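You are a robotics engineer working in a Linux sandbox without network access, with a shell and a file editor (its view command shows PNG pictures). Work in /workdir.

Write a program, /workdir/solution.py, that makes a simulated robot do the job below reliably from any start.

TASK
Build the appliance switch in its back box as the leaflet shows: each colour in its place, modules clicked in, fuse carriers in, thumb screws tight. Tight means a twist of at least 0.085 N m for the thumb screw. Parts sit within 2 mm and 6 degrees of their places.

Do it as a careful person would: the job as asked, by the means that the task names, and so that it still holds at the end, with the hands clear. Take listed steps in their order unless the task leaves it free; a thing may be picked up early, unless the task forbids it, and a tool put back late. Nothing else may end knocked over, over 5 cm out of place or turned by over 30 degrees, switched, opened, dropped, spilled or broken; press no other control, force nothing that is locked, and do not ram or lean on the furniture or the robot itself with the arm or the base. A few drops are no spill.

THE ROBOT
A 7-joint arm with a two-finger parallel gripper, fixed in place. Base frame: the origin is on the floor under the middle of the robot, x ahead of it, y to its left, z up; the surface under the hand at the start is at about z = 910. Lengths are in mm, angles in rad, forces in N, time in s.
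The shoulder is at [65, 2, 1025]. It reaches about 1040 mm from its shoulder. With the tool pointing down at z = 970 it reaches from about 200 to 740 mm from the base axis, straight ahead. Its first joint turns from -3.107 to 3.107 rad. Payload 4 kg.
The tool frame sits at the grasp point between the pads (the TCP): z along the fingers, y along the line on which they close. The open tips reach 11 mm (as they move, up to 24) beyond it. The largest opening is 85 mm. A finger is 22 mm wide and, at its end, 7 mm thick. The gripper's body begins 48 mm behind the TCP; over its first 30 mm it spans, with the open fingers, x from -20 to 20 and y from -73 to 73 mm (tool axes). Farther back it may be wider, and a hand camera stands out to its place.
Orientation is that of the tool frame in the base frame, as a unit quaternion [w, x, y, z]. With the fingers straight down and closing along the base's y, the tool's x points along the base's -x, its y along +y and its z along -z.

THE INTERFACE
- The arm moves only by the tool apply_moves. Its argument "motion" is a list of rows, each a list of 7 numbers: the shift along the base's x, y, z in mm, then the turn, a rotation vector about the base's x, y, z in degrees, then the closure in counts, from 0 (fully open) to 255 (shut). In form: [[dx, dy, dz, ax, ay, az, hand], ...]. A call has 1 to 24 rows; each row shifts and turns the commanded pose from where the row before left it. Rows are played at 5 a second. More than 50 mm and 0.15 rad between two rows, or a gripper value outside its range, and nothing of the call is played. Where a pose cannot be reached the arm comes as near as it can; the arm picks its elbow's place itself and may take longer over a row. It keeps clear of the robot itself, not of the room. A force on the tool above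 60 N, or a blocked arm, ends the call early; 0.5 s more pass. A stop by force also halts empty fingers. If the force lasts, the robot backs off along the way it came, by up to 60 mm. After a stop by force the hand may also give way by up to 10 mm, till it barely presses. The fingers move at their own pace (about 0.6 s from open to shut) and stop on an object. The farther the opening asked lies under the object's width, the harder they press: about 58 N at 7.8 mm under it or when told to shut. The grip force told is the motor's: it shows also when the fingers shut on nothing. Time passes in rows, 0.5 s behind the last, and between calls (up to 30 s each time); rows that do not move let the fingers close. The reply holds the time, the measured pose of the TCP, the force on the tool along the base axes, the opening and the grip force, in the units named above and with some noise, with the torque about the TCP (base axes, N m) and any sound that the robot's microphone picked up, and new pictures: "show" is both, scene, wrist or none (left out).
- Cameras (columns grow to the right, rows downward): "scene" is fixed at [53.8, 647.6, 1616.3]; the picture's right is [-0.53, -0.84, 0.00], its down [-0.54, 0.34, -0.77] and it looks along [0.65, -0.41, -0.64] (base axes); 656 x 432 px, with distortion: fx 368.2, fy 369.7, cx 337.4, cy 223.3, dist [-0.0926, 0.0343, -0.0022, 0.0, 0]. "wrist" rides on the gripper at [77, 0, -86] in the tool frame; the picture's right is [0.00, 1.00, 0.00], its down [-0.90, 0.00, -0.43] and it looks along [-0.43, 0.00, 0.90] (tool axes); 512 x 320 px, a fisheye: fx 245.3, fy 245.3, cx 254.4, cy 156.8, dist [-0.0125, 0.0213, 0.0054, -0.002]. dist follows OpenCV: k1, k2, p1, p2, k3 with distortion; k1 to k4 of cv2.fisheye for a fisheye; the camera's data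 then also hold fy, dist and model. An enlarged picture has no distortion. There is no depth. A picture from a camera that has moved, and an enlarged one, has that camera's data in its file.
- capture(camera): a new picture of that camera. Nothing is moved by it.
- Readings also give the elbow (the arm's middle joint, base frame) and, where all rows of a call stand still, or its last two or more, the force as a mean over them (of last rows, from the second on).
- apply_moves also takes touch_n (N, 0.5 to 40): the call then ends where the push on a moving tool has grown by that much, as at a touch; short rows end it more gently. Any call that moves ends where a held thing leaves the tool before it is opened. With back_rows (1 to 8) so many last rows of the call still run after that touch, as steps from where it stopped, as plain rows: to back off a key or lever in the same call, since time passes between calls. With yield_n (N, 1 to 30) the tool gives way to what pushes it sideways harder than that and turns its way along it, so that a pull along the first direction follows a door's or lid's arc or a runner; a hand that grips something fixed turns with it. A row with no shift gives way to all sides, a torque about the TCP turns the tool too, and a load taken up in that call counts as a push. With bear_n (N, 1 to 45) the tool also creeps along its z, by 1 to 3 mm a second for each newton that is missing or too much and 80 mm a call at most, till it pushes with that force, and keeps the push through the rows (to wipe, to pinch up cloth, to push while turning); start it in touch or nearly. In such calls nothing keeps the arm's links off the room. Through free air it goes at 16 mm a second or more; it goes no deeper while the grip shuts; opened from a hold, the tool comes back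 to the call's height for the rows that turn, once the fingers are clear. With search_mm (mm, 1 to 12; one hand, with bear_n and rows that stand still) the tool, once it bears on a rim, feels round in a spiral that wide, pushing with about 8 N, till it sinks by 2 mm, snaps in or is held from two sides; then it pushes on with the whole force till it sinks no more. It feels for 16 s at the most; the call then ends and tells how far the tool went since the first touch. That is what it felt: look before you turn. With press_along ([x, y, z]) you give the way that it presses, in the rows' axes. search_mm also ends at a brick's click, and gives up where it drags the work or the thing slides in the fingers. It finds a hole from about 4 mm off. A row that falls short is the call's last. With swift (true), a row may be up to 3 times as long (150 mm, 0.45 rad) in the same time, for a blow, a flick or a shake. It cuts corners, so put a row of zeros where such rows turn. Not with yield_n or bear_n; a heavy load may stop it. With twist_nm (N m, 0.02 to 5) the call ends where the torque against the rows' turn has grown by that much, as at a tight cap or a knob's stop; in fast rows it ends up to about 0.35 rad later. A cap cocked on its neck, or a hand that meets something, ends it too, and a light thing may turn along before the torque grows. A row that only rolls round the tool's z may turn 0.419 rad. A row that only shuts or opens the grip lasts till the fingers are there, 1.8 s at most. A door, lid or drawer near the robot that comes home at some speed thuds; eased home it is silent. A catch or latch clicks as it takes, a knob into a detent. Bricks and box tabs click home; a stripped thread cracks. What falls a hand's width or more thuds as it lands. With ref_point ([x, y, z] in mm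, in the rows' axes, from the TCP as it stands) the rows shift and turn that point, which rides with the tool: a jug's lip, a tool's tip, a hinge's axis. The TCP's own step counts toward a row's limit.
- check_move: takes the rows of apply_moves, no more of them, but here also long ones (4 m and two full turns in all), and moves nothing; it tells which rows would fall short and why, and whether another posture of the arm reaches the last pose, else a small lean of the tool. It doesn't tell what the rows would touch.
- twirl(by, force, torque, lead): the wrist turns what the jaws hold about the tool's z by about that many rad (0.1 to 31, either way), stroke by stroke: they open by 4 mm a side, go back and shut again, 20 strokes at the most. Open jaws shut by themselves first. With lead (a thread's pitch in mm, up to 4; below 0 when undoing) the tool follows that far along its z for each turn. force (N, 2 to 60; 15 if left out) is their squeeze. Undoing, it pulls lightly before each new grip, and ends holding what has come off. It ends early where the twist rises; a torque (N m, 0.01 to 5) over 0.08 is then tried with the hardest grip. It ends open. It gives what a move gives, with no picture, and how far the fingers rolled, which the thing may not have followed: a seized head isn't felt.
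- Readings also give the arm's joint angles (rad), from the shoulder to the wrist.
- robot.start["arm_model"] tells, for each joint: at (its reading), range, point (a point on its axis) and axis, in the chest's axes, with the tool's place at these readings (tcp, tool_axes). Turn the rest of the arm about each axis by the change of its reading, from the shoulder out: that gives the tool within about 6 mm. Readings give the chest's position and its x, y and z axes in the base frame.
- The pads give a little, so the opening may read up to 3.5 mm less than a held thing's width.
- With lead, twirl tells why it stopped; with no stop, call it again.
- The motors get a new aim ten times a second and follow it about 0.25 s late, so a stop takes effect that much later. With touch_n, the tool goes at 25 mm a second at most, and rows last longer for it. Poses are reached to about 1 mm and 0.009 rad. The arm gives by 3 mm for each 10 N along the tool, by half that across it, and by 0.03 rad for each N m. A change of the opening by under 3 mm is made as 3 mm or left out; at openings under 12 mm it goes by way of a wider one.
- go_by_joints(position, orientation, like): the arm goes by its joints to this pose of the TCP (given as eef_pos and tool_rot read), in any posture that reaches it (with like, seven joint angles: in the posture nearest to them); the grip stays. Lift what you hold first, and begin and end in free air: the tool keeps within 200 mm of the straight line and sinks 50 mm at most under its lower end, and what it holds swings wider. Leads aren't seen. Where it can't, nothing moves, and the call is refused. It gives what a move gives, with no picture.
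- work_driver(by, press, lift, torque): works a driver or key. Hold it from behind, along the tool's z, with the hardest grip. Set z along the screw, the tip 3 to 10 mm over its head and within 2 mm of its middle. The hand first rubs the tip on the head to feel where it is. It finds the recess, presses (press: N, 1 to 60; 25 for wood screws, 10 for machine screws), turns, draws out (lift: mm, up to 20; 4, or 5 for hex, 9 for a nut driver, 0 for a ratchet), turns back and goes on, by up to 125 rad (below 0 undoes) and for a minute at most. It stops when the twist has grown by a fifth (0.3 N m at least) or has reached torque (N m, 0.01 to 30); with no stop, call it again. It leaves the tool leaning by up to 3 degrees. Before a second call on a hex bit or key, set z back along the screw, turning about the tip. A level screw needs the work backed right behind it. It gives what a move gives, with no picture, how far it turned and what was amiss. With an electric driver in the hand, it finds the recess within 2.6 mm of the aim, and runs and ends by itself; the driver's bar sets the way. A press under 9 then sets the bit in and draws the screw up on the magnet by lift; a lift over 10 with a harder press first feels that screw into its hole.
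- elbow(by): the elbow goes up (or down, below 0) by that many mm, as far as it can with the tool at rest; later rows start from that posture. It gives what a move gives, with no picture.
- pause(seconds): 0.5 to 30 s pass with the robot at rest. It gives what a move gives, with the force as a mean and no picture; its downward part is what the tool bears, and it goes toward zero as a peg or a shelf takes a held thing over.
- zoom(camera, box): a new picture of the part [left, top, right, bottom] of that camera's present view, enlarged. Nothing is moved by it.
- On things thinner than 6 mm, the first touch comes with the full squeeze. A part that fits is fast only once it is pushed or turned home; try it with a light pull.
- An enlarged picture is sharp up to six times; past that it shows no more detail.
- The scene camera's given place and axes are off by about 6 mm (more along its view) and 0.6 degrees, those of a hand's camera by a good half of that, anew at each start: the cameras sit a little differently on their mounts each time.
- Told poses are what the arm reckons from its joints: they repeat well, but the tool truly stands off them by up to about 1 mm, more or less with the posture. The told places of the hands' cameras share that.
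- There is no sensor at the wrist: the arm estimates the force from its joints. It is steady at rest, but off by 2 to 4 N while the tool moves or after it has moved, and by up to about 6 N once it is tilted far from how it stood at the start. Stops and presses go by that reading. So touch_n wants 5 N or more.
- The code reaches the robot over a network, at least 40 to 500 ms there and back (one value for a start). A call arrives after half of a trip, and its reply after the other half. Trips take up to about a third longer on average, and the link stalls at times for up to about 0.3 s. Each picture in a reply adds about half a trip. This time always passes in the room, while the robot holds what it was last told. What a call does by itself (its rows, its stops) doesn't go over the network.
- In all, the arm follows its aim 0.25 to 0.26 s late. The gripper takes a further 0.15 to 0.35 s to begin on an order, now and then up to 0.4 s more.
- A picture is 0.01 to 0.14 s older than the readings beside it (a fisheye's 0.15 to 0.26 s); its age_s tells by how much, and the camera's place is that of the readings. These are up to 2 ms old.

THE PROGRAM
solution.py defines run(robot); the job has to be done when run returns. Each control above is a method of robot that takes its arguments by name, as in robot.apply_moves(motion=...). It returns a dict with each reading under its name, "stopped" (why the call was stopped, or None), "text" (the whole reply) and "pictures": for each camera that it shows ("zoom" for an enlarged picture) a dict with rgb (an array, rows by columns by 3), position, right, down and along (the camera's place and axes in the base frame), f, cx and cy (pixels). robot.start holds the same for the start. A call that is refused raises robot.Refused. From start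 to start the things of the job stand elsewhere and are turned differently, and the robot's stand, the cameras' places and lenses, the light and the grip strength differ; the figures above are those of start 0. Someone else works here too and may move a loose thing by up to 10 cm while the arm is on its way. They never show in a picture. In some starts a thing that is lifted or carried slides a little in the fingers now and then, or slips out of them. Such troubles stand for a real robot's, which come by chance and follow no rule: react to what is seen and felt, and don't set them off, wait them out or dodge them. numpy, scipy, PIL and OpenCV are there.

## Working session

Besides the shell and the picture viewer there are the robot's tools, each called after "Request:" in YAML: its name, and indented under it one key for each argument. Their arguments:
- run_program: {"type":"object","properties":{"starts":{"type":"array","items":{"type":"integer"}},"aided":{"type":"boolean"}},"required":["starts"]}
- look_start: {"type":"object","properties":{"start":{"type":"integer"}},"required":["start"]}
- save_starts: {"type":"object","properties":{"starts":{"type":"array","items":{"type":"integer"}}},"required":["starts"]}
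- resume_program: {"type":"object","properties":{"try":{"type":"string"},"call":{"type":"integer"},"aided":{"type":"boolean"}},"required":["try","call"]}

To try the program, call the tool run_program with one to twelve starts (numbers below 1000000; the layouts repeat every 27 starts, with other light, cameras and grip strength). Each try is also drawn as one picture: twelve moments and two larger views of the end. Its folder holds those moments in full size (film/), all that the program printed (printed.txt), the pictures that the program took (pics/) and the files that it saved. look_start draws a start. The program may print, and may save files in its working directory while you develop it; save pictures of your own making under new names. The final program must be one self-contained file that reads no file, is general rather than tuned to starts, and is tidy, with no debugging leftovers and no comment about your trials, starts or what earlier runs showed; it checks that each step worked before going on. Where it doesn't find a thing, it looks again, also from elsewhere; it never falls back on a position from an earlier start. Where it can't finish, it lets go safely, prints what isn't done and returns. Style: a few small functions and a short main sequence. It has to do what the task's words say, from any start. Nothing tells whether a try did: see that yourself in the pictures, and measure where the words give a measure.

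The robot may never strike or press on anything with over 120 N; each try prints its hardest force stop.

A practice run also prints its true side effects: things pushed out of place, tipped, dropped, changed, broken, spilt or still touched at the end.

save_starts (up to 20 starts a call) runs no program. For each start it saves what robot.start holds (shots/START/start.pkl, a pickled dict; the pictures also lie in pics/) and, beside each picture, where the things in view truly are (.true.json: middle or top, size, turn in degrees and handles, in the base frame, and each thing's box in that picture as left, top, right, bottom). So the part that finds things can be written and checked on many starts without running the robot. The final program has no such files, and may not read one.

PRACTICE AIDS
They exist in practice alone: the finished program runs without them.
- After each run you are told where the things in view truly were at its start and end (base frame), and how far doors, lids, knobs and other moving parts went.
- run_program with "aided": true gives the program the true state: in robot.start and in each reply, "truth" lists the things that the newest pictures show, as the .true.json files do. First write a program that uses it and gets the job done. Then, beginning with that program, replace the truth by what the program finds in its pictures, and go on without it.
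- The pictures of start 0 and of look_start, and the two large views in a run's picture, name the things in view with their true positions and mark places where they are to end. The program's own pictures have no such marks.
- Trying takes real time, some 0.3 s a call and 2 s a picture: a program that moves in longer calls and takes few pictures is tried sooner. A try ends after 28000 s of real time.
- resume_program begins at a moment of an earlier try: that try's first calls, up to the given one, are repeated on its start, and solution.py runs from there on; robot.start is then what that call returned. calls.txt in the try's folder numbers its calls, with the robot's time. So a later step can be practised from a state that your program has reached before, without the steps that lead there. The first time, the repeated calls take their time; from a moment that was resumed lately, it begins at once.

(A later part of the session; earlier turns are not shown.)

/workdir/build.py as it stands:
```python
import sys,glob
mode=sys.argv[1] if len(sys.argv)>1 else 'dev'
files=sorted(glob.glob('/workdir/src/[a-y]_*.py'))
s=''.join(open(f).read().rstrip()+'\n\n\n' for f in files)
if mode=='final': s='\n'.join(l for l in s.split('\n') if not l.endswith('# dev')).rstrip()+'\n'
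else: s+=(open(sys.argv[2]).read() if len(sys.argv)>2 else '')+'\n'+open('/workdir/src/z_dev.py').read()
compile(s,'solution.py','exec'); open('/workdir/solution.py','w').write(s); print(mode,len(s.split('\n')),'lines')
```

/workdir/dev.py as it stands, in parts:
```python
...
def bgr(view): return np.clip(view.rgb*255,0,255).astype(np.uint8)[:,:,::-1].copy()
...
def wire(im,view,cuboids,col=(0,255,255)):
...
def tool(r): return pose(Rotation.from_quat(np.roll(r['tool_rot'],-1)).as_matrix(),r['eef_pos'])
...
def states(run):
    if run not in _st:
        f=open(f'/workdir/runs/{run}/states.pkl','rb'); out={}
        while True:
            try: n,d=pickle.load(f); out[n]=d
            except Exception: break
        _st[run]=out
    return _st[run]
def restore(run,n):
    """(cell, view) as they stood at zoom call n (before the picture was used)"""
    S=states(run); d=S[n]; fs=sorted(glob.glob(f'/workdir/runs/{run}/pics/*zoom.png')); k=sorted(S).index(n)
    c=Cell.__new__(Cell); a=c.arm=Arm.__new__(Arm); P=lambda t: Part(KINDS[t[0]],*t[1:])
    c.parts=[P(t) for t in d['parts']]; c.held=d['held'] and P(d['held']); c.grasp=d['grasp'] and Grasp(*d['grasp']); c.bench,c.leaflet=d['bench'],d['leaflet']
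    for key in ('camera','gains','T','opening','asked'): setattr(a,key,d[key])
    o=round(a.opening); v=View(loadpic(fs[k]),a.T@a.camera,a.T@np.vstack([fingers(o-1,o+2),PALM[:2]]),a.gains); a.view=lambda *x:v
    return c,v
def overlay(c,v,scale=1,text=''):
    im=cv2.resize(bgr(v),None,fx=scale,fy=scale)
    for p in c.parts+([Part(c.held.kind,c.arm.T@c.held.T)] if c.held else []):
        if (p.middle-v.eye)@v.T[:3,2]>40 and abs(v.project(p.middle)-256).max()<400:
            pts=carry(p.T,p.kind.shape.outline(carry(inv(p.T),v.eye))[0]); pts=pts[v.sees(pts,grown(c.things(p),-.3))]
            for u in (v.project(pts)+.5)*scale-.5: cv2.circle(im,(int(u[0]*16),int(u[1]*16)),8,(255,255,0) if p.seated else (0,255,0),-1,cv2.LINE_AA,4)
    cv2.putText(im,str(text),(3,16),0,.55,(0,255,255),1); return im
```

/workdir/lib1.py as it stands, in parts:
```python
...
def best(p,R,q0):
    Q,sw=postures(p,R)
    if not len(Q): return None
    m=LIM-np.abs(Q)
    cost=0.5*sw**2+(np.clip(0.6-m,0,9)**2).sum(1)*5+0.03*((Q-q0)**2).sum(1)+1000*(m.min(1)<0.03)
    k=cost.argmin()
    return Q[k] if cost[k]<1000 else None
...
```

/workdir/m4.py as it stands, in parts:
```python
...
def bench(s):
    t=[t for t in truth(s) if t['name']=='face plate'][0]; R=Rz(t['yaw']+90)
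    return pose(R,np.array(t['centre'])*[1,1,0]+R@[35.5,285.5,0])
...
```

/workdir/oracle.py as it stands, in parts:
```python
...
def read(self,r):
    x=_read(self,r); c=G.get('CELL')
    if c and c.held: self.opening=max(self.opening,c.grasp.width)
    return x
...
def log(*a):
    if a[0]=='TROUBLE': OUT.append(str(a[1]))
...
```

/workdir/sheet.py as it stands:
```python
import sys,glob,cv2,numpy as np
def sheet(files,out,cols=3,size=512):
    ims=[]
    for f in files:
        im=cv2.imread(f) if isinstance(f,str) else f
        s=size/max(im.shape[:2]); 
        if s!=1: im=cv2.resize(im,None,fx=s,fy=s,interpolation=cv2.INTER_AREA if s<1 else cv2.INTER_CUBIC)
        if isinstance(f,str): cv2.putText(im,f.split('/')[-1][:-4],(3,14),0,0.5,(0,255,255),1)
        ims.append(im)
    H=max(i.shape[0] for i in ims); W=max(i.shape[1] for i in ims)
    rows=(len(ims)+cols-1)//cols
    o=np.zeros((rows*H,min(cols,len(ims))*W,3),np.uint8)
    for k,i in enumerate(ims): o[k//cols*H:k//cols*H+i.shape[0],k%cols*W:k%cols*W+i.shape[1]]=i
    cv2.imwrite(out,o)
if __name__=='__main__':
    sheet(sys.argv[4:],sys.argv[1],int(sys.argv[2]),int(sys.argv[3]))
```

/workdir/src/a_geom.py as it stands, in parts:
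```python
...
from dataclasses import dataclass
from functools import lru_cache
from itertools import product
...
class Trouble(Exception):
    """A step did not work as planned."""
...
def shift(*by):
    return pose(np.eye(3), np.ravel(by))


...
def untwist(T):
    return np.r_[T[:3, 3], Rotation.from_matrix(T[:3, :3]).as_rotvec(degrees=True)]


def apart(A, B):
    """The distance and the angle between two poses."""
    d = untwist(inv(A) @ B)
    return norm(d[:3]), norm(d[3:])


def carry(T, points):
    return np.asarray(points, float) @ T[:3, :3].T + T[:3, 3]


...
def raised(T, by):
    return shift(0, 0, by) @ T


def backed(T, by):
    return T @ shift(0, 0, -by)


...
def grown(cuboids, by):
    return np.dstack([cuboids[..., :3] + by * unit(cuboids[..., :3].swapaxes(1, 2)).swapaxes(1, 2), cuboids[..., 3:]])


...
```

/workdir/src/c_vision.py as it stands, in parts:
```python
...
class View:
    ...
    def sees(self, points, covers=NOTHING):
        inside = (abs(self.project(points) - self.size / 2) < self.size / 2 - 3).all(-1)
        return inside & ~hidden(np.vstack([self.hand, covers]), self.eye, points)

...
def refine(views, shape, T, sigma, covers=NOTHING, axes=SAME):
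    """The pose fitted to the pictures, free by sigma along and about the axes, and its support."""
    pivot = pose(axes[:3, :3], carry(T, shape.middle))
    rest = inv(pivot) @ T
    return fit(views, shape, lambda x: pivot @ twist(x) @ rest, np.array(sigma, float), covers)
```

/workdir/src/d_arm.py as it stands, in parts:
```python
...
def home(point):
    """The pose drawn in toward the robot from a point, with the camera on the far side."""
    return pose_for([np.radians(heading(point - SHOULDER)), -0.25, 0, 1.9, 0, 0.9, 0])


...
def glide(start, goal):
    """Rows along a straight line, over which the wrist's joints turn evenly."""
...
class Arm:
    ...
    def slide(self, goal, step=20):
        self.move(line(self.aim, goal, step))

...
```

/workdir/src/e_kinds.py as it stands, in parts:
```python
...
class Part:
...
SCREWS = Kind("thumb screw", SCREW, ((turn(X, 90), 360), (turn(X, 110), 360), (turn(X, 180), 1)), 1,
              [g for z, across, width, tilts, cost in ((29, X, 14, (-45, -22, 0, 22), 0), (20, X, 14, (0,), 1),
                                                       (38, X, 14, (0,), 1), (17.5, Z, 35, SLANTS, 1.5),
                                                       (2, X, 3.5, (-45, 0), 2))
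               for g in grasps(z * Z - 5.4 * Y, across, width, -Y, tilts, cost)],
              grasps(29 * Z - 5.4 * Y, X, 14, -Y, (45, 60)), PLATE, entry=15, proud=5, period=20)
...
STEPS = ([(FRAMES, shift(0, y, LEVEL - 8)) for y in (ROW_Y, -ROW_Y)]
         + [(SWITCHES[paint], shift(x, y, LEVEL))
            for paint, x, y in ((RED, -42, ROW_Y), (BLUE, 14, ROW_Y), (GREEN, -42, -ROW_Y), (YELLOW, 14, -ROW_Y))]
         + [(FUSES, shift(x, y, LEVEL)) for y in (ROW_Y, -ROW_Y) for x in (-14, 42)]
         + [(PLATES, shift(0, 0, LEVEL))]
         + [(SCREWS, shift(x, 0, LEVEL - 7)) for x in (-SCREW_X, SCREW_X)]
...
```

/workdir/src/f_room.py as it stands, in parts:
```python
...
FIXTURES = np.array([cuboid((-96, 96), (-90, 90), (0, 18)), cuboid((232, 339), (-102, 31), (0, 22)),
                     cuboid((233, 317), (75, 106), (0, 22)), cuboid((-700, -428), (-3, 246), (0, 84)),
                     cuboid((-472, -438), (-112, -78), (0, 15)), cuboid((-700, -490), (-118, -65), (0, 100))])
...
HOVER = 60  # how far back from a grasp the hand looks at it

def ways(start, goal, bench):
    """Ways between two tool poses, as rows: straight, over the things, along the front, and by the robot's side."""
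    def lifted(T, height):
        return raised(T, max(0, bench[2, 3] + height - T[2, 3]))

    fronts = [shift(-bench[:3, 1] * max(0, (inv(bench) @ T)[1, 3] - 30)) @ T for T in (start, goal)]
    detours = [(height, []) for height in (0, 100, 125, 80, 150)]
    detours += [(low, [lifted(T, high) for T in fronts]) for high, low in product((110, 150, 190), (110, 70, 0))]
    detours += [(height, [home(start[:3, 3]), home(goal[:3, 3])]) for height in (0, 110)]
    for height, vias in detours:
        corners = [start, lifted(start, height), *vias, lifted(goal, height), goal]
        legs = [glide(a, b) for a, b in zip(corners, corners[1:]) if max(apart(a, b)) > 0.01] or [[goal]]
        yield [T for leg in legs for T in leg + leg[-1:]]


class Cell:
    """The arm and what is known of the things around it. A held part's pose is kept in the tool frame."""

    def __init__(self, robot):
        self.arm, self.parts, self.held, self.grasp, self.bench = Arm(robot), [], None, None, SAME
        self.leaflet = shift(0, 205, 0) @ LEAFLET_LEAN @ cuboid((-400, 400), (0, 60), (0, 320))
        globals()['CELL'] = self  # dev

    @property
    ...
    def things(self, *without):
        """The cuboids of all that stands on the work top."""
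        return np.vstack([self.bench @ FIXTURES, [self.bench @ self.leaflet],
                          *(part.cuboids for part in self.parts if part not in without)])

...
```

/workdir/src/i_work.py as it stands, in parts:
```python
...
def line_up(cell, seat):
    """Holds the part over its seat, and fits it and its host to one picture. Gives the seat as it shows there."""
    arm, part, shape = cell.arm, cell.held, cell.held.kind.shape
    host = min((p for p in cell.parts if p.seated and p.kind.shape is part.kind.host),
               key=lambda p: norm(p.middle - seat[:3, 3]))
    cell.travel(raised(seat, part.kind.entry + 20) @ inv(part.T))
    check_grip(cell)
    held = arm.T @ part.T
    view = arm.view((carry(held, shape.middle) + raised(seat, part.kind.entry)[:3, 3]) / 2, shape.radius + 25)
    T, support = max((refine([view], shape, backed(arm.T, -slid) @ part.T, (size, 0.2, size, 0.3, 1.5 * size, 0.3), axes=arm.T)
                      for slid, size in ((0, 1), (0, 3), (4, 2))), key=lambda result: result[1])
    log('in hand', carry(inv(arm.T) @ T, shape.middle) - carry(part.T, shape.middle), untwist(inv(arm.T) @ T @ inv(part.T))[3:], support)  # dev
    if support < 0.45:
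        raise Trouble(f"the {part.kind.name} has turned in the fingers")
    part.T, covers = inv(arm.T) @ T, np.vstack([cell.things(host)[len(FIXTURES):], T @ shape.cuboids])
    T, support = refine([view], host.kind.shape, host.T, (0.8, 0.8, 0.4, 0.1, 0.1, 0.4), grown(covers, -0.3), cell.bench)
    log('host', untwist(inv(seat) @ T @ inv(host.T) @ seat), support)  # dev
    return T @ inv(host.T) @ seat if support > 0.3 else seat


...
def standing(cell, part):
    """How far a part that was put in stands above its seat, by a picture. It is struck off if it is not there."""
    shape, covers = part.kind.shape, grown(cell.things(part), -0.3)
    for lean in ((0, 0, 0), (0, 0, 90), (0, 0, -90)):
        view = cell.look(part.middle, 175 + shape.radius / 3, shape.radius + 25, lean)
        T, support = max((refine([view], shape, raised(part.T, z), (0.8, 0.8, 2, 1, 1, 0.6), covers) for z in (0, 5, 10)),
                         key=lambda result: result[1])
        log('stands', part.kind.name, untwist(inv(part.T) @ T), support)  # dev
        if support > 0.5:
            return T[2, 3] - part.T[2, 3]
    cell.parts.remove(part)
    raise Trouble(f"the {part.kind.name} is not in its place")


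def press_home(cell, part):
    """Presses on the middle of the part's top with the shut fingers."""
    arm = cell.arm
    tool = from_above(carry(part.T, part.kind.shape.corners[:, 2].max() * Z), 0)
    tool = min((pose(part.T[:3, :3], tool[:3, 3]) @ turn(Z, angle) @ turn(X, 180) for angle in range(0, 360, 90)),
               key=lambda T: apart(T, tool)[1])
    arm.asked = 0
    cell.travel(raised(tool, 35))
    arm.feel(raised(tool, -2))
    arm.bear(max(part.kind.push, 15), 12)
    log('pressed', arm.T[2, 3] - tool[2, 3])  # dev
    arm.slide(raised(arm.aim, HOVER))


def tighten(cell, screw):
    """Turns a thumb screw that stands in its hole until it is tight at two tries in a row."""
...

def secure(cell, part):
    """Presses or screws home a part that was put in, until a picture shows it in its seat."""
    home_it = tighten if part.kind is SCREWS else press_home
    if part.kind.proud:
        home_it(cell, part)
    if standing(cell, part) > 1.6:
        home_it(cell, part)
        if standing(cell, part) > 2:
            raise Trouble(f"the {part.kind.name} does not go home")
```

```bash
cd /workdir && python3 - <<'E'
f='src/f_room.py'
s=open(f).read(); a=s.index('def ways('); b=s.index('class Cell:')
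s=s[:a]+'''def ways(start, goal, bench):
    """Ways between two tool poses, as rows: straight, over the things, along the front, and roundabout."""
    def over(T, height, forward=0):
        return shift(max(0, bench[2, 3] + height - T[2, 3]) * Z - forward * bench[:3, 1]) @ T

    ends, random = (start, goal), np.random.default_rng(0)
    detours = [(height, []) for height in (0, 100, 125, 80, 140, 160)]
    detours += [(low, [over(T, high, max(0, (inv(bench) @ T)[1, 3] - 20)) for T in ends])
                for high, low in product((110, 140, 180), (110, 70, 0))]
    detours += [(random.uniform(60, 130), [shift(bench[:3, 0] * random.uniform(-80, 80)) @ over(
        T, random.uniform(100, 200), random.uniform(0, 150)) for T in ends]) for _ in range(25)]
    detours += [(height, [home(T[:3, 3]) for T in ends]) for height in (0, 110)]
    for height, vias in detours:
        corners = [start, over(start, height), *vias, over(goal, height), goal]
        legs = [glide(a, b) for a, b in zip(corners, corners[1:]) if max(apart(a, b)) > 0.01] or [[goal]]
        yield [T for leg in legs for T in leg + leg[-1:]]


'''+s[b:]
open(f,'w').write(s)
E
(timeout 550 python3 oracle.py 7 7,22 7,26 7,5 7,1 7,2 7,3 > /tmp/o1.txt 2>&1 & timeout 550 python3 oracle.py 0 3 6,38 10 7,4 7,6 7,8 > /tmp/o2.txt 2>&1; wait); cut -c1-300 /tmp/o1.txt /tmp/o2.txt | tail -40
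cat > /tmp/e8.py <<'E'
from dev import *
R='016_start2'
for n in (59,81,132,177,213,283,308,350,397,435,491,511,547):
    c,v=restore(R,n); arm,part=c.arm,c.held; shape=part.kind.shape; out=[]
    for slid,size in ((0,1),(0,3),(4,2)):
        T,s=refine([v],shape,backed(arm.T,-slid)@part.T,(size,.2,size,.3,1.5*size,.3),axes=arm.T)
        d=carry(inv(arm.T)@T,shape.middle)-carry(part.T,shape.middle); out.append(f"{d[0]:5.1f} {d[2]:5.1f} {untwist(inv(arm.T)@T@inv(part.T))[4]:5.1f} s{s:.2f}")
    print(n,part.kind.name[:6],' | '.join(out))
for n in (93,140,185,221,320,361,409,447,499):
    c,v=restore(R,n); out=[]
    for kind,seat in STEPS[2:]:
        seat=c.bench@seat
        if kind is SCREWS: continue
        p=Part(kind,seat,True)
        if any(q.seated and norm((q.T-seat)[:3,3])<1 and q.kind is kind for q in c.parts) or not v.sees(carry(seat,kind.shape.corners)).mean()>.7: continue
        T,s=max((refine([v],kind.shape,raised(seat,z),(.8,.8,2,1,1,.6),grown(c.things(),-.3)) for z in (0,5,10)),key=lambda r:r[1]); out.append(f"{kind.name[-4:]} {s:.2f} {T[2,3]-seat[2,3]:.0f}")
    print(n,'absent:',out)
E
python3 /tmp/e8.py
```

```text
7 None hops 29 sim 729 cpu 22
7 22 hops 29 sim 741 cpu 25
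7 26 hops 30 sim 741 cpu 26
7 5 hops 28 sim 750 cpu 24
7 1 hops 30 sim 762 cpu 25
7 2 hops 30 sim 722 cpu 25
7 3 hops 33 sim 794 cpu 35
0 None hops 29 sim 702 cpu 19
3 None hops 35 sim 787 cpu 32
6 38 hops 33 sim 772 cpu 24
10 None hops 31 sim 749 cpu 24
7 4 hops 28 sim 701 cpu 21
7 6 hops 31 sim 728 cpu 23
7 8 hops 29 sim 726 cpu 24
59 grid f   0.2  -0.1   0.0 s0.87 |   0.2  -0.1   0.0 s0.87 |   0.2  -0.1   0.0 s0.87
81 grid f  -0.2   0.3  -0.1 s0.88 |  -0.2   0.3  -0.1 s0.88 |  -0.2   0.3  -0.1 s0.88
132 red sw  -0.3   0.9   0.2 s0.76 |  -0.3   1.1   0.3 s0.76 |  -0.4   1.2   0.3 s0.76
177 blue s  -0.5   0.8  -0.2 s0.71 |  -0.6   0.9  -0.1 s0.71 |  -0.7   1.1  -0.0 s0.71
213 green   -0.6   0.9   0.0 s0.76 |  -0.7   1.1   0.1 s0.76 |  -0.7   1.2   0.1 s0.77
283 yellow   1.4   0.7   4.3 s0.48 |  -0.4   6.5  -0.3 s0.72 |  -0.4   6.6  -0.3 s0.72
308 yellow  -0.2   0.7  -0.1 s0.69 |  -0.3   0.8  -0.1 s0.69 |  -0.4   1.0   0.0 s0.69
350 fuse m  -0.3   0.3   0.0 s0.78 |  -0.4   0.4   0.0 s0.78 |  -0.5   0.5   0.1 s0.78
397 fuse m   0.2   0.4   0.3 s0.82 |   0.1   0.4   0.3 s0.82 |   0.1   0.5   0.3 s0.82
435 fuse m  -0.2   0.6   0.0 s0.82 |  -0.3   0.6   0.1 s0.82 |  -0.4   0.8   0.1 s0.82
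491 fuse m  -0.3   0.3  -0.2 s0.82 |  -0.3   0.4  -0.2 s0.82 |  -0.4   0.5  -0.2 s0.82
511 face p   0.6   0.0   0.5 s0.77 |   0.6   0.0   0.5 s0.78 |   0.6   0.0   0.5 s0.78
547 thumb    0.7   0.7   0.8 s0.59 |   1.0  -1.2   5.6 s0.62 |  -0.0   1.7   1.8 s0.60
93 absent: ['itch 0.25 7', 'itch 0.43 2', 'itch 0.47 1', 'itch 0.40 1', 'dule 0.39 6', 'dule 0.37 -0', 'dule 0.41 9', 'dule 0.45 -1', 'late 0.47 -8', 'rier 0.38 9', 'rier 0.28 14', 'rier 0.31 -2', 'rier 0.30 -2']
140 absent: ['dule 0.31 6', 'rier 0.37 4']
185 absent: ['dule 0.31 12', 'dule 0.30 6', 'rier 0.44 11', 'rier 0.31 13']
221 absent: ['dule 0.35 5', 'rier 0.34 3']
320 absent: ['dule 0.36 12', 'dule 0.35 6', 'rier 0.58 16', 'rier 0.33 4']
361 absent: ['rier 0.50 13']
409 absent: ['rier 0.50 -1']
447 absent: ['rier 0.45 -0']
499 absent: ['rier 0.48 -2']
```

```bash
cd /workdir && python3 - <<'E'
def sub(f,a,b):
    s=open(f).read(); assert s.count(a)==1,(f,a); open(f,'w').write(s.replace(a,b))
f='src/i_work.py'
sub(f,'''    T, support = max((refine([view], shape, backed(arm.T, -slid) @ part.T, (size, 0.2, size, 0.3, 1.5 * size, 0.3), axes=arm.T)
                      for slid, size in ((0, 1), (0, 3), (4, 2))), key=lambda result: result[1])
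''','''    T, support = likeliest(
        refine([view], shape, backed(arm.T, -slid) @ part.T, (size, 0.2, size, 0.3, 1.5 * size, 0.3), axes=arm.T)
        for slid, size in ((0, 1), (4, 1.5), (0, 3), (9, 2)))
''')
sub(f,'''        T, support = max((refine([view], shape, raised(part.T, z), (0.8, 0.8, 2, 1, 1, 0.6), covers) for z in (0, 5, 10)),
                         key=lambda result: result[1])
''','''        T, support = likeliest(refine([view], shape, raised(part.T, z), (0.8, 0.8, 2, 1, 1, 0.6), covers) for z in (0, 5, 10))
''')
sub(f,'''    log('pressed', arm.T[2, 3] - tool[2, 3])  # dev
    arm.slide(raised(arm.aim, HOVER))
''','''    proud = arm.T[2, 3] - tool[2, 3]
    log('pressed', proud)  # dev
    arm.slide(raised(arm.aim, HOVER))
    if proud > 2:
        raise Trouble(f"the {part.kind.name} does not go home")
''')
s=open(f).read(); a=s.index('def secure(')
s=s[:a]+'''def secure(cell, part):
    """Sees to it that a part that was put in is home, and a screw tight."""
    if part.kind is SCREWS:
        tighten(cell, part)
        if standing(cell, part) > 2:
            raise Trouble("the thumb screw does not go home")
    elif standing(cell, part) > 1.2:
        press_home(cell, part)
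'''
open(f,'w').write(s)
s=open('src/c_vision.py').read()+'''

def likeliest(fits):
    """The first of some fits, unless a later one is clearly better borne out."""
    return reduce(lambda best, other: other if other[1] > best[1] + 0.05 else best, fits)
'''
open('src/c_vision.py','w').write(s)
sub('src/a_geom.py','from functools import lru_cache','from functools import lru_cache, reduce')
E
timeout 200 python3 oracle.py 0 && python3 build.py dev
```

```text
0 None hops 29 sim 695 cpu 18
dev 1357 lines
```

Request:
run_program:
  starts: [0,3,4,6,7,10]
  aided: true

```text
start 0: the program ran to its end; ended at 1105 s after 456 calls; force stops 0; side effects: none; picture: runs/017_start0/film.png
truly, at the start (base frame, mm): grid frame middle [455.0, -44.0, 914.0], turned 7.0 degrees; grid frame middle [606.0, 0.0, 914.0], turned -119.0 degrees; fuse carrier middle [507.0, 324.0, 922.0], turned -101.0 degrees; fuse carrier middle [562.0, 427.0, 922.0], turned -71.0 degrees; fuse carrier middle [498.0, 414.0, 922.0], turned 50.0 degrees; fuse carrier middle [604.0, 470.0, 922.0], turned 12.0 degrees; face plate middle [443.0, -185.0, 936.0], turned -90.0 degrees; red switch module middle [395.0, 443.0, 923.0], turned -43.0 degrees; fuse module middle [360.0, 71.0, 923.0], turned -37.0 degrees; blue switch module middle [596.0, 355.0, 923.0], turned 116.0 degrees; fuse module middle [564.0, 233.0, 923.0], turned -36.0 degrees; green switch module middle [464.0, 480.0, 923.0], turned 85.0 degrees; fuse module middle [588.0, 121.0, 923.0], turned -173.0 degrees; yellow switch module middle [407.0, 345.0, 923.0], turned -31.0 degrees; fuse module middle [442.0, 240.0, 923.0], turned 148.0 degrees; thumb screw middle [490.0, -75.0, 917.0], turned -83.0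 degrees
truly, at the end (base frame, mm): fuse carrier middle [507.0, 324.0, 922.0], turned -101.0 degrees; fuse carrier middle [562.0, 427.0, 922.0], turned -71.0 degrees; fuse carrier middle [498.0, 414.0, 922.0], turned 50.0 degrees; fuse carrier middle [604.0, 470.0, 922.0], turned 12.0 degrees; face plate middle [478.0, 99.0, 964.0], turned -90.0 degrees; red switch module middle [510.0, 142.0, 958.0], turned -90.0 degrees; fuse module middle [448.0, 58.0, 956.0], turned 90.0 degrees; blue switch module middle [510.0, 86.0, 958.0], turned -90.0 degrees; fuse module middle [510.0, 58.0, 956.0], turned -90.0 degrees; green switch module middle [448.0, 142.0, 958.0], turned -90.0 degrees; fuse module middle [510.0, 114.0, 956.0], turned -90.0 degrees; yellow switch module middle [448.0, 86.0, 958.0], turned -90.0 degrees; fuse module middle [448.0, 114.0, 956.0], turned -90.0 degrees; thumb screw middle [478.0, 160.0, 970.0], turned 61.0 degrees; thumb screw middle [641.0, -96.0, 927.0], turned -55.0 degrees; leaflet middle [788.0, 59.0, 1043.0], turned -90.0 degrees
Stopped, as there is no way to take the thumb screw. Not fitted: thumb screw, fuse carrier, fuse carrier, fuse carrier, fuse carrier

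start 3: the program ran to its end; ended at 1613 s after 584 calls; force stops 0; side effects: none; picture: runs/017_start3/film.png
truly, at the start (base frame, mm): grid frame middle [381.0, -683.0, 914.0], turned -80.0 degrees; grid frame middle [240.0, -394.0, 914.0], turned -22.0 degrees; fuse carrier middle [403.0, -420.0, 922.0], turned -23.0 degrees; fuse carrier middle [603.0, -272.0, 922.0], turned -7.0 degrees; fuse carrier middle [470.0, -131.0, 922.0], turned -22.0 degrees; fuse carrier middle [521.0, -115.0, 922.0], turned -137.0 degrees; face plate middle [147.0, -479.0, 936.0], turned -135.0 degrees; red switch module middle [539.0, -317.0, 923.0], turned -160.0 degrees; fuse module middle [605.0, -99.0, 923.0], turned -127.0 degrees; blue switch module middle [477.0, -446.0, 923.0], turned 69.0 degrees; fuse module middle [654.0, -152.0, 923.0], turned 136.0 degrees; green switch module middle [498.0, -32.0, 923.0], turned -34.0 degrees; fuse module middle [759.0, -170.0, 923.0], turned -103.0 degrees; yellow switch module middle [407.0, -162.0, 923.0], turned 178.0 degrees; fuse module middle [583.0, 10.0, 923.0], turned 63.0 degrees; thumb screw middle [333.0, -450.0, 917.0], turned 103.0 degrees
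truly, at the end (base frame, mm): fuse carrier middle [406.0, -316.0, 974.0], turned 45.0 degrees; fuse carrier middle [323.0, -312.0, 974.0], turned 45.0 degrees; fuse carrier middle [367.0, -356.0, 974.0], turned 45.0 degrees; fuse carrier middle [362.0, -272.0, 974.0], turned -135.0 degrees; face plate middle [373.0, -304.0, 964.0], turned -135.0 degrees; red switch module middle [426.0, -296.0, 958.0], turned -135.0 degrees; fuse module middle [406.0, -316.0, 956.0], turned -135.0 degrees; blue switch module middle [386.0, -335.0, 958.0], turned -135.0 degrees; fuse module middle [367.0, -355.0, 956.0], turned -135.0 degrees; green switch module middle [382.0, -252.0, 958.0], turned -135.0 degrees; fuse module middle [323.0, -311.0, 956.0], turned -135.0 degrees; yellow switch module middle [342.0, -291.0, 958.0], turned -135.0 degrees; fuse module middle [362.0, -272.0, 956.0], turned -135.0 degrees; thumb screw middle [416.0, -260.0, 970.0], turned 53.0 degrees; thumb screw middle [331.0, -345.0, 970.0], turned 177.0 degrees; leaflet middle [640.0, -528.0, 1043.0], turned -134.0 degrees

start 4: the program ran to its end; ended at 1406 s after 612 calls; force stops 0; side effects: none; picture: runs/017_start4/film.png
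truly, at the start (base frame, mm): grid frame middle [464.0, 19.0, 914.0], turned 8.0 degrees; grid frame middle [623.0, 15.0, 914.0], turned 12.0 degrees; fuse carrier middle [557.0, 444.0, 922.0], turned -43.0 degrees; fuse carrier middle [679.0, 317.0, 922.0], turned 159.0 degrees; fuse carrier middle [615.0, 423.0, 922.0], turned -136.0 degrees; fuse carrier middle [769.0, 480.0, 922.0], turned -10.0 degrees; face plate middle [493.0, -135.0, 936.0], turned -90.0 degrees; red switch module middle [420.0, 387.0, 923.0], turned 156.0 degrees; fuse module middle [643.0, 160.0, 923.0], turned -132.0 degrees; blue switch module middle [567.0, 501.0, 923.0], turned 63.0 degrees; fuse module middle [657.0, 235.0, 923.0], turned 75.0 degrees; green switch module middle [606.0, 303.0, 923.0], turned -128.0 degrees; fuse module middle [414.0, 316.0, 923.0], turned 58.0 degrees; yellow switch module middle [513.0, 315.0, 923.0], turned 21.0 degrees; fuse module middle [673.0, 389.0, 923.0], turned 62.0 degrees; thumb screw middle [651.0, -126.0, 917.0], turned -34.0 degrees
truly, at the end (base frame, mm): fuse carrier middle [557.0, 444.0, 922.0], turned -43.0 degrees; fuse carrier middle [679.0, 317.0, 922.0], turned 159.0 degrees; fuse carrier middle [615.0, 423.0, 922.0], turned -136.0 degrees; fuse carrier middle [769.0, 480.0, 922.0], turned -10.0 degrees; face plate middle [529.0, 150.0, 964.0], turned -89.0 degrees; red switch module middle [560.0, 192.0, 958.0], turned -90.0 degrees; fuse module middle [560.0, 164.0, 956.0], turned -90.0 degrees; blue switch module middle [560.0, 136.0, 958.0], turned -90.0 degrees; fuse module middle [560.0, 108.0, 956.0], turned -90.0 degrees; green switch module middle [498.0, 192.0, 958.0], turned -90.0 degrees; fuse module middle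 [498.0, 164.0, 956.0], turned -90.0 degrees; yellow switch module middle [498.0, 136.0, 958.0], turned -90.0 degrees; fuse module middle [498.0, 108.0, 956.0], turned -90.0 degrees; thumb screw middle [528.0, 90.0, 977.0], turned -116.0 degrees; thumb screw middle [528.0, 210.0, 970.0], turned -87.0 degrees; short wall middle [643.0, 581.0, 951.0], turned 180.0 degrees
Stopped, as no thumb screw was found. Not fitted: thumb screw, fuse carrier, fuse carrier, fuse carrier, fuse carrier

start 6: the program ran to its end; ended at 1240 s after 623 calls; force stops 0; side effects: none; picture: runs/017_start6/film.png
truly, at the start (base frame, mm): grid frame middle [516.0, -240.0, 914.0], turned 29.0 degrees; grid frame middle [729.0, -161.0, 914.0], turned -104.0 degrees; fuse carrier middle [461.0, -123.0, 922.0], turned -5.0 degrees; fuse carrier middle [523.0, 69.0, 922.0], turned 151.0 degrees; fuse carrier middle [519.0, 120.0, 922.0], turned 11.0 degrees; fuse carrier middle [784.0, 222.0, 922.0], turned -19.0 degrees; face plate middle [543.0, -335.0, 936.0], turned -90.0 degrees; red switch module middle [662.0, 298.0, 923.0], turned 93.0 degrees; fuse module middle [456.0, -26.0, 923.0], turned -59.0 degrees; blue switch module middle [664.0, 199.0, 923.0], turned -19.0 degrees; fuse module middle [644.0, 122.0, 923.0], turned 48.0 degrees; green switch module middle [555.0, 301.0, 923.0], turned -18.0 degrees; fuse module middle [728.0, -44.0, 923.0], turned 62.0 degrees; yellow switch module middle [731.0, 63.0, 923.0], turned -102.0 degrees; fuse module middle [552.0, 197.0, 923.0], turned -90.0 degrees; thumb screw middle [720.0, -293.0, 917.0], turned -35.0 degrees
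truly, at the end (base frame, mm): fuse carrier middle [461.0, -123.0, 922.0], turned -5.0 degrees; fuse carrier middle [523.0, 69.0, 922.0], turned 151.0 degrees; fuse carrier middle [519.0, 120.0, 922.0], turned 11.0 degrees; fuse carrier middle [784.0, 222.0, 922.0], turned -19.0 degrees; face plate middle [578.0, -51.0, 964.0], turned -90.0 degrees; red switch module middle [610.0, -8.0, 958.0], turned -90.0 degrees; fuse module middle [610.0, -92.0, 956.0], turned -90.0 degrees; blue switch module middle [610.0, -64.0, 958.0], turned -90.0 degrees; fuse module middle [548.0, -36.0, 956.0], turned -90.0 degrees; green switch module middle [548.0, -8.0, 958.0], turned -90.0 degrees; fuse module middle [610.0, -36.0, 956.0], turned -90.0 degrees; yellow switch module middle [548.0, -64.0, 958.0], turned -90.0 degrees; fuse module middle [548.0, -92.0, 956.0], turned -90.0 degrees; thumb screw middle [497.0, 189.0, 915.0], turned 58.0 degrees; thumb screw middle [577.0, 7.0, 975.0], turned 100.0 degrees; post cap middle [483.0, 405.0, 916.0], turned -90.0 degrees
Stopped, as the thumb screw is not where it was. Not fitted: thumb screw, thumb screw, fuse carrier, fuse carrier, fuse carrier, fuse carrier

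start 7: the program ran to its end; ended at 499 s after 258 calls; force stops 0; side effects: none; picture: runs/017_start7/film.png
truly, at the start (base frame, mm): grid frame middle [439.0, 76.0, 914.0], turned 12.0 degrees; grid frame middle [612.0, -38.0, 914.0], turned 87.0 degrees; fuse carrier middle [385.0, 406.0, 922.0], turned 152.0 degrees; fuse carrier middle [409.0, 549.0, 922.0], turned -59.0 degrees; fuse carrier middle [274.0, 287.0, 922.0], turned 45.0 degrees; fuse carrier middle [465.0, 446.0, 922.0], turned -50.0 degrees; face plate middle [343.0, -35.0, 936.0], turned -90.0 degrees; red switch module middle [286.0, 611.0, 923.0], turned -9.0 degrees; fuse module middle [523.0, 175.0, 923.0], turned 83.0 degrees; blue switch module middle [320.0, 380.0, 923.0], turned -109.0 degrees; fuse module middle [404.0, 610.0, 923.0], turned -155.0 degrees; green switch module middle [325.0, 489.0, 923.0], turned -116.0 degrees; fuse module middle [528.0, 466.0, 923.0], turned -43.0 degrees; yellow switch module middle [508.0, 251.0, 923.0], turned 130.0 degrees; fuse module middle [536.0, 539.0, 923.0], turned 115.0 degrees; thumb screw middle [630.0, 50.0, 917.0], turned -84.0 degrees
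truly, at the end (base frame, mm): grid frame middle [409.0, 250.0, 956.0], turned 90.0 degrees; grid frame middle [612.0, -38.0, 914.0], turned 87.0 degrees; fuse carrier middle [385.0, 406.0, 922.0], turned 152.0 degrees; fuse carrier middle [409.0, 549.0, 922.0], turned -59.0 degrees; fuse carrier middle [274.0, 287.0, 922.0], turned 45.0 degrees; fuse carrier middle [465.0, 446.0, 922.0], turned -50.0 degrees; face plate middle [343.0, -36.0, 936.0], turned -91.0 degrees; red switch module middle [286.0, 611.0, 923.0], turned -9.0 degrees; fuse module middle [523.0, 175.0, 923.0], turned 83.0 degrees; blue switch module middle [320.0, 380.0, 923.0], turned -109.0 degrees; fuse module middle [404.0, 610.0, 923.0], turned -155.0 degrees; green switch module middle [325.0, 489.0, 923.0], turned -116.0 degrees; fuse module middle [528.0, 466.0, 923.0], turned -43.0 degrees; yellow switch module middle [508.0, 251.0, 923.0], turned 130.0 degrees; fuse module middle [536.0, 539.0, 923.0], turned 115.0 degrees; thumb screw middle [630.0, 50.0, 917.0], turned -84.0 degrees
Stopped, as no grid frame was found. Not fitted: grid frame, red switch, blue switch, green switch, yellow switch, fuse module, fuse module, fuse module, fuse module, face plate, thumb screw, thumb screw, fuse carrier, fuse carrier, fuse carrier, fuse carrier

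start 10: the program ran to its end; ended at 538 s after 295 calls; force stops 0; side effects: none; picture: runs/017_start10/film.png
truly, at the start (base frame, mm): grid frame middle [764.0, 341.0, 914.0], turned 140.0 degrees; grid frame middle [550.0, 283.0, 914.0], turned 36.0 degrees; fuse carrier middle [161.0, 650.0, 922.0], turned -126.0 degrees; fuse carrier middle [286.0, 580.0, 922.0], turned -91.0 degrees; fuse carrier middle [119.0, 481.0, 922.0], turned -125.0 degrees; fuse carrier middle [254.0, 469.0, 922.0], turned 67.0 degrees; face plate middle [550.0, 76.0, 936.0], turned -45.0 degrees; red switch module middle [260.0, 366.0, 923.0], turned -61.0 degrees; fuse module middle [256.0, 262.0, 923.0], turned -127.0 degrees; blue switch module middle [319.0, 189.0, 923.0], turned 170.0 degrees; fuse module middle [69.0, 535.0, 923.0], turned 10.0 degrees; green switch module middle [224.0, 518.0, 923.0], turned 147.0 degrees; fuse module middle [203.0, 614.0, 923.0], turned -170.0 degrees; yellow switch module middle [253.0, 676.0, 923.0], turned -49.0 degrees; fuse module middle [432.0, 474.0, 923.0], turned 127.0 degrees; thumb screw middle [562.0, 236.0, 917.0], turned -82.0 degrees
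truly, at the end (base frame, mm): grid frame middle [764.0, 341.0, 914.0], turned 140.0 degrees; grid frame middle [396.0, 325.0, 956.0], turned 135.0 degrees; fuse carrier middle [161.0, 650.0, 922.0], turned -126.0 degrees; fuse carrier middle [286.0, 580.0, 922.0], turned -91.0 degrees; fuse carrier middle [119.0, 481.0, 922.0], turned -125.0 degrees; fuse carrier middle [254.0, 469.0, 922.0], turned 67.0 degrees; face plate middle [550.0, 76.0, 936.0], turned -45.0 degrees; red switch module middle [260.0, 366.0, 923.0], turned -61.0 degrees; fuse module middle [256.0, 262.0, 923.0], turned -127.0 degrees; blue switch module middle [319.0, 189.0, 923.0], turned 170.0 degrees; fuse module middle [69.0, 535.0, 923.0], turned 10.0 degrees; green switch module middle [224.0, 518.0, 923.0], turned 147.0 degrees; fuse module middle [203.0, 614.0, 923.0], turned -170.0 degrees; yellow switch module middle [253.0, 676.0, 923.0], turned -49.0 degrees; fuse module middle [432.0, 474.0, 923.0], turned 127.0 degrees; thumb screw middle [562.0, 236.0, 917.0], turned -82.0 degrees
Stopped, as no grid frame was found. Not fitted: grid frame, red switch, blue switch, green switch, yellow switch, fuse module, fuse module, fuse module, fuse module, face plate, thumb screw, thumb screw, fuse carrier, fuse carrier, fuse carrier, fuse carrier
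```

```bash
cd /workdir && for s in 0 3 4 6 7 10; do echo "== $s"; grep -E "TROUBLE|end, cpu" runs/017_start$s/log.txt | cut -c1-110 | sed 's/TROUBLE//' | tr '\n' ';' | cut -c1-1300; echo; done
```

```text
== 0
[55 112s]  the thumb screw slipped out of the fingers;[64 129s]  the grid frame is not where it was;[80 164s]  the thumb screw could not be gripped;[101 204s]  the grid frame is not where it was;[284 578s]  the fuse module is not where it was;[335 688s]  the move was stopped: stopped in row 5: the held thing left the tool; the commanded pose is;[446 1089s]  there is no way to take the thumb screw;[447 1091s]  there is no way to take the thumb screw;[448 1093s]  there is no way to take the thumb screw;[449 1095s]  there is no way to take the thumb screw;[450 1096s]  there is no way to take the thumb screw;[451 1098s]  there is no way to take the thumb screw;[452 1099s]  there is no way to take the thumb screw;[453 1100s]  there is no way to take the thumb screw;[454 1102s]  there is no way to take the thumb screw;[455 1104s]  there is no way to take the thumb screw;[456 1105s] end, cpu 117.45;

== 3
[408 901s]  the face plate does not go home;[584 1613s] end, cpu 115.7;

== 4
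[213 468s]  the fuse module could not be gripped;[427 1122s]  the thumb screw is not in its place;[448 1153s]  no thumb screw was found;[469 1185s]  no thumb screw was found;[490 1217s]  no thumb screw was found;[511 1247s]  no thumb screw was found;[532 1278s]  no thumb screw was found;[553 1310s]  no thumb screw was found;[574 1342s]  no thumb screw was found;[595 1374s]  no thumb screw was found;[610 1399s]  no thumb screw was found;[612 1406s] end, cpu 139.88;

== 6
[377 810s]  the thumb screw is not in its place;[425 904s]  the thumb screw has turned in the fingers;[453 956s]  no thumb screw was found;[478 997s]  the thumb screw is not where it was;[504 1040s]  the thumb screw is not where it was;[526 1078s]  no thumb screw was found;[551 1119s]  the thumb screw is not where it was;[576 1159s]  the thumb screw is not where it was;[597 1195s]  no thumb screw was found;[622 1237s]  the thumb screw is not where it was;[623 1240s] end, cpu 155.54;

== 7
[60 121s]  no grid frame was found;[81 156s]  no grid frame was found;[102 197s]  no grid frame was found;[126 245s]  no grid frame was found;[147 281s]  no grid frame was found;[168 325s]  no grid frame was found;[191 366s]  no grid frame was found;[212 403s]  no grid frame was found;[233 448s]  no grid frame was found;[257 497s]  no grid frame was found;[258 499s] end, cpu 156.71;

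== 10
[49 102s]  the move was stopped: stopped in row 6: the held thing left the tool; the commanded pose is ;[90 185s]  no grid frame was found;[111 220s]  no grid frame was found;[134 256s]  no grid frame was found;[156 293s]  no grid frame was found;[182 338s]  no grid frame was found;[203 371s]  no grid frame was found;[228 418s]  no grid frame was found;[251 462s]  no grid frame was found;[272 495s]  no grid frame was found;[293 531s]  no grid frame was found;[295 538s] end, cpu 177.39;
```

```bash
cd /workdir && cat > /tmp/e9.py <<'E'
from dev import *
ims=[]
for R,pt in (('017_start7',(612,-38,914)),('017_start10',(764,341,914))):
    k=0
    for n in sorted(states(R)):
        if n<20: continue
        c,v=restore(R,n)
        if v.sees(np.array([pt],float)).all():
            im=overlay(c,v,1,f'{R[4:]} {n}'); wire(im,v,(c.bench@c.leaflet)[None]); cv2.imwrite(f'/tmp/r{len(ims)}.png',im); ims.append(f'/tmp/r{len(ims)}.png'); k+=1
            if k==3: break
sheet(ims,'v/a.png',3,480)
E
python3 /tmp/e9.py; grep -h -E "leaflet" runs/017_start*/log.txt
```

```text
[9 19s] leaflet [-10.12 309.39  -0.02  -0.    -0.13   2.28] 0.29
[10 20s] leaflet [-82.19 314.63  -0.09   0.07  -0.15  -5.57] 0.31
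[9 23s] leaflet [-31.41 253.45   0.52  -0.35  -0.03   1.91] 0.83
[8 16s] leaflet [ 13.3  242.23   0.02  -0.02   0.06  -0.03] 0.92
[9 18s] leaflet [ 45.53 412.17   0.     0.     0.06 -10.17] 0.14
[11 24s] leaflet [ 21.01 245.74   0.03  -0.02  -0.09  -2.12] 0.99
[8 16s] leaflet [-159.18   18.49    0.2    -0.15    0.19    0.52] 0.14
```

View /workdir/v/a.png

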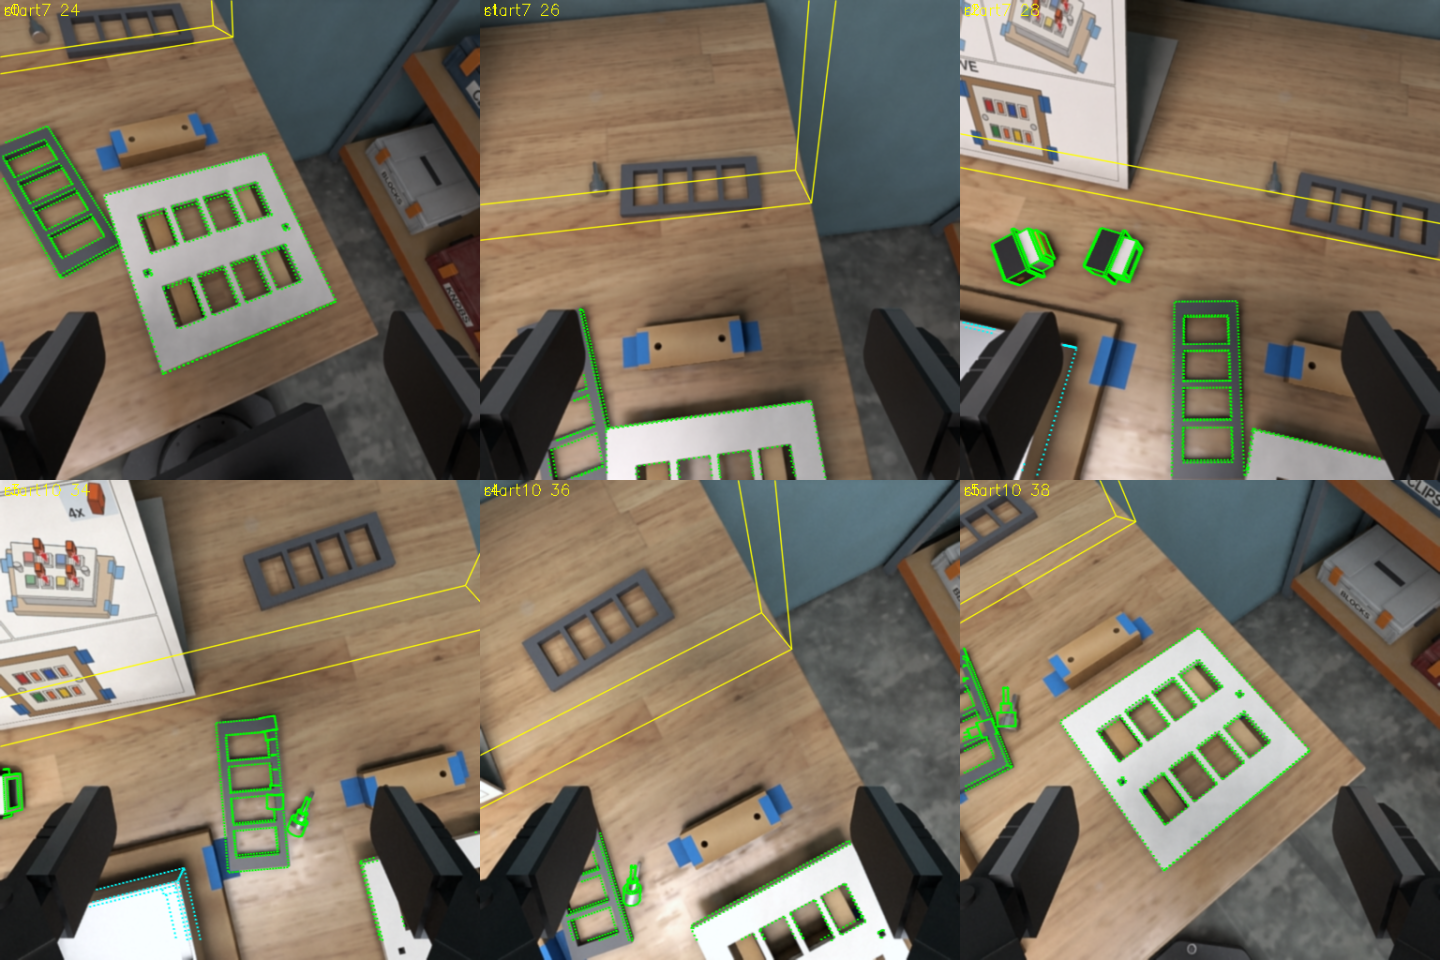

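```bash
cd /workdir && grep -E "lookout|leaflet|calib|mount" runs/017_start{0,10,6,7}/log.txt | cut -c10-150 | grep -v calib; cat > /tmp/e9.py <<'E'
from dev import *
ims=[]
for s in (0,10,7):
    R=f'017_start{s}'; S=sorted(states(R)); B=restore(R,S[12])[0].bench
    for n in S[:3]:
        c,v=restore(R,n); im=bgr(v); wire(im,v,B@FIXTURES[:1]); cv2.imwrite(f'/tmp/r{len(ims)}.png',im); ims.append(f'/tmp/r{len(ims)}.png')
sheet(ims,'v/a.png',3,400)
E
python3 /tmp/e9.py
```

```text
start0/log.txt:[5 12s] lookout 0 [481.5   95.75 910.     0.     0.   -90.  ] 0.66
start0/log.txt:[7 15s] lookout -40 [ 215.47 -430.6   910.     -0.     -0.   -139.  ] 0.5
start0/log.txt:[9 19s] lookout 40 [259.83 219.93 910.     0.     0.   -80.  ] 0.48
start0/log.txt:[9 19s] leaflet [-10.12 309.39  -0.02  -0.    -0.13   2.28] 0.29
start0/log.txt:[19 39s] mount [-0.82  1.98 -1.   -0.28 -0.22 -0.07 -4.01 -3.57  0.43  0.   -0.    0.04] [0.8  1.58 0.39 1.14 0.48]
start10/log.txt:[4 7s] lookout 0 [ 473.9  -227.99  910.     -0.     -0.   -117.  ] 0.5
start10/log.txt:[7 13s] lookout -40 [ 491.22 -568.2   910.     -0.     -0.   -154.  ] 0.38
start10/log.txt:[10 20s] lookout 40 [372.71 299.9  910.     0.     0.   -44.  ] 0.63
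start10/log.txt:[10 20s] leaflet [-82.19 314.63  -0.09   0.07  -0.15  -5.57] 0.31
start10/log.txt:[20 39s] mount [-0.14 -0.9  -2.12 -0.12  0.   -0.12 -1.54  2.24  0.91  0.   -0.   -0.9 ] [0.26 0.28 0.75 0.36 0.34]
start6/log.txt:[4 8s] lookout 0 [580.5  -54.25 910.     0.     0.   -90.  ] 0.52
start6/log.txt:[6 11s] lookout -40 [ 231.5 -447.   910.    -0.    -0.  -133. ] 0.55
start6/log.txt:[9 18s] lookout 40 [326.05 187.71 910.     0.     0.   -62.  ] 0.46
start6/log.txt:[9 18s] leaflet [ 45.53 412.17   0.     0.     0.06 -10.17] 0.14
start6/log.txt:[11 24s] leaflet [ 21.01 245.74   0.03  -0.02  -0.09  -2.12] 0.99
start6/log.txt:[21 46s] mount [-0.23 -0.37  3.14  0.14  0.2  -0.33 -3.9  -1.86  1.27  0.   -0.    0.16] [1.41 0.68 0.78 1.15 0.48]
start7/log.txt:[4 8s] lookout 0 [373.5  248.75 910.     0.     0.   -90.  ] 0.51
start7/log.txt:[6 11s] lookout -40 [ 302.87 -247.95  910.     -0.     -0.   -160.  ] 0.44
start7/log.txt:[8 16s] lookout 40 [379.83 240.93 910.     0.     0.   -80.  ] 0.48
start7/log.txt:[8 16s] leaflet [-159.18   18.49    0.2    -0.15    0.19    0.52] 0.14
start7/log.txt:[18 35s] mount [-0.29 -0.68  9.27 -0.14 -0.11  0.37 -1.28  4.55  0.47 -0.   -0.   -0.1 ] [0.2  0.55 0.36 1.1  0.91]
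```

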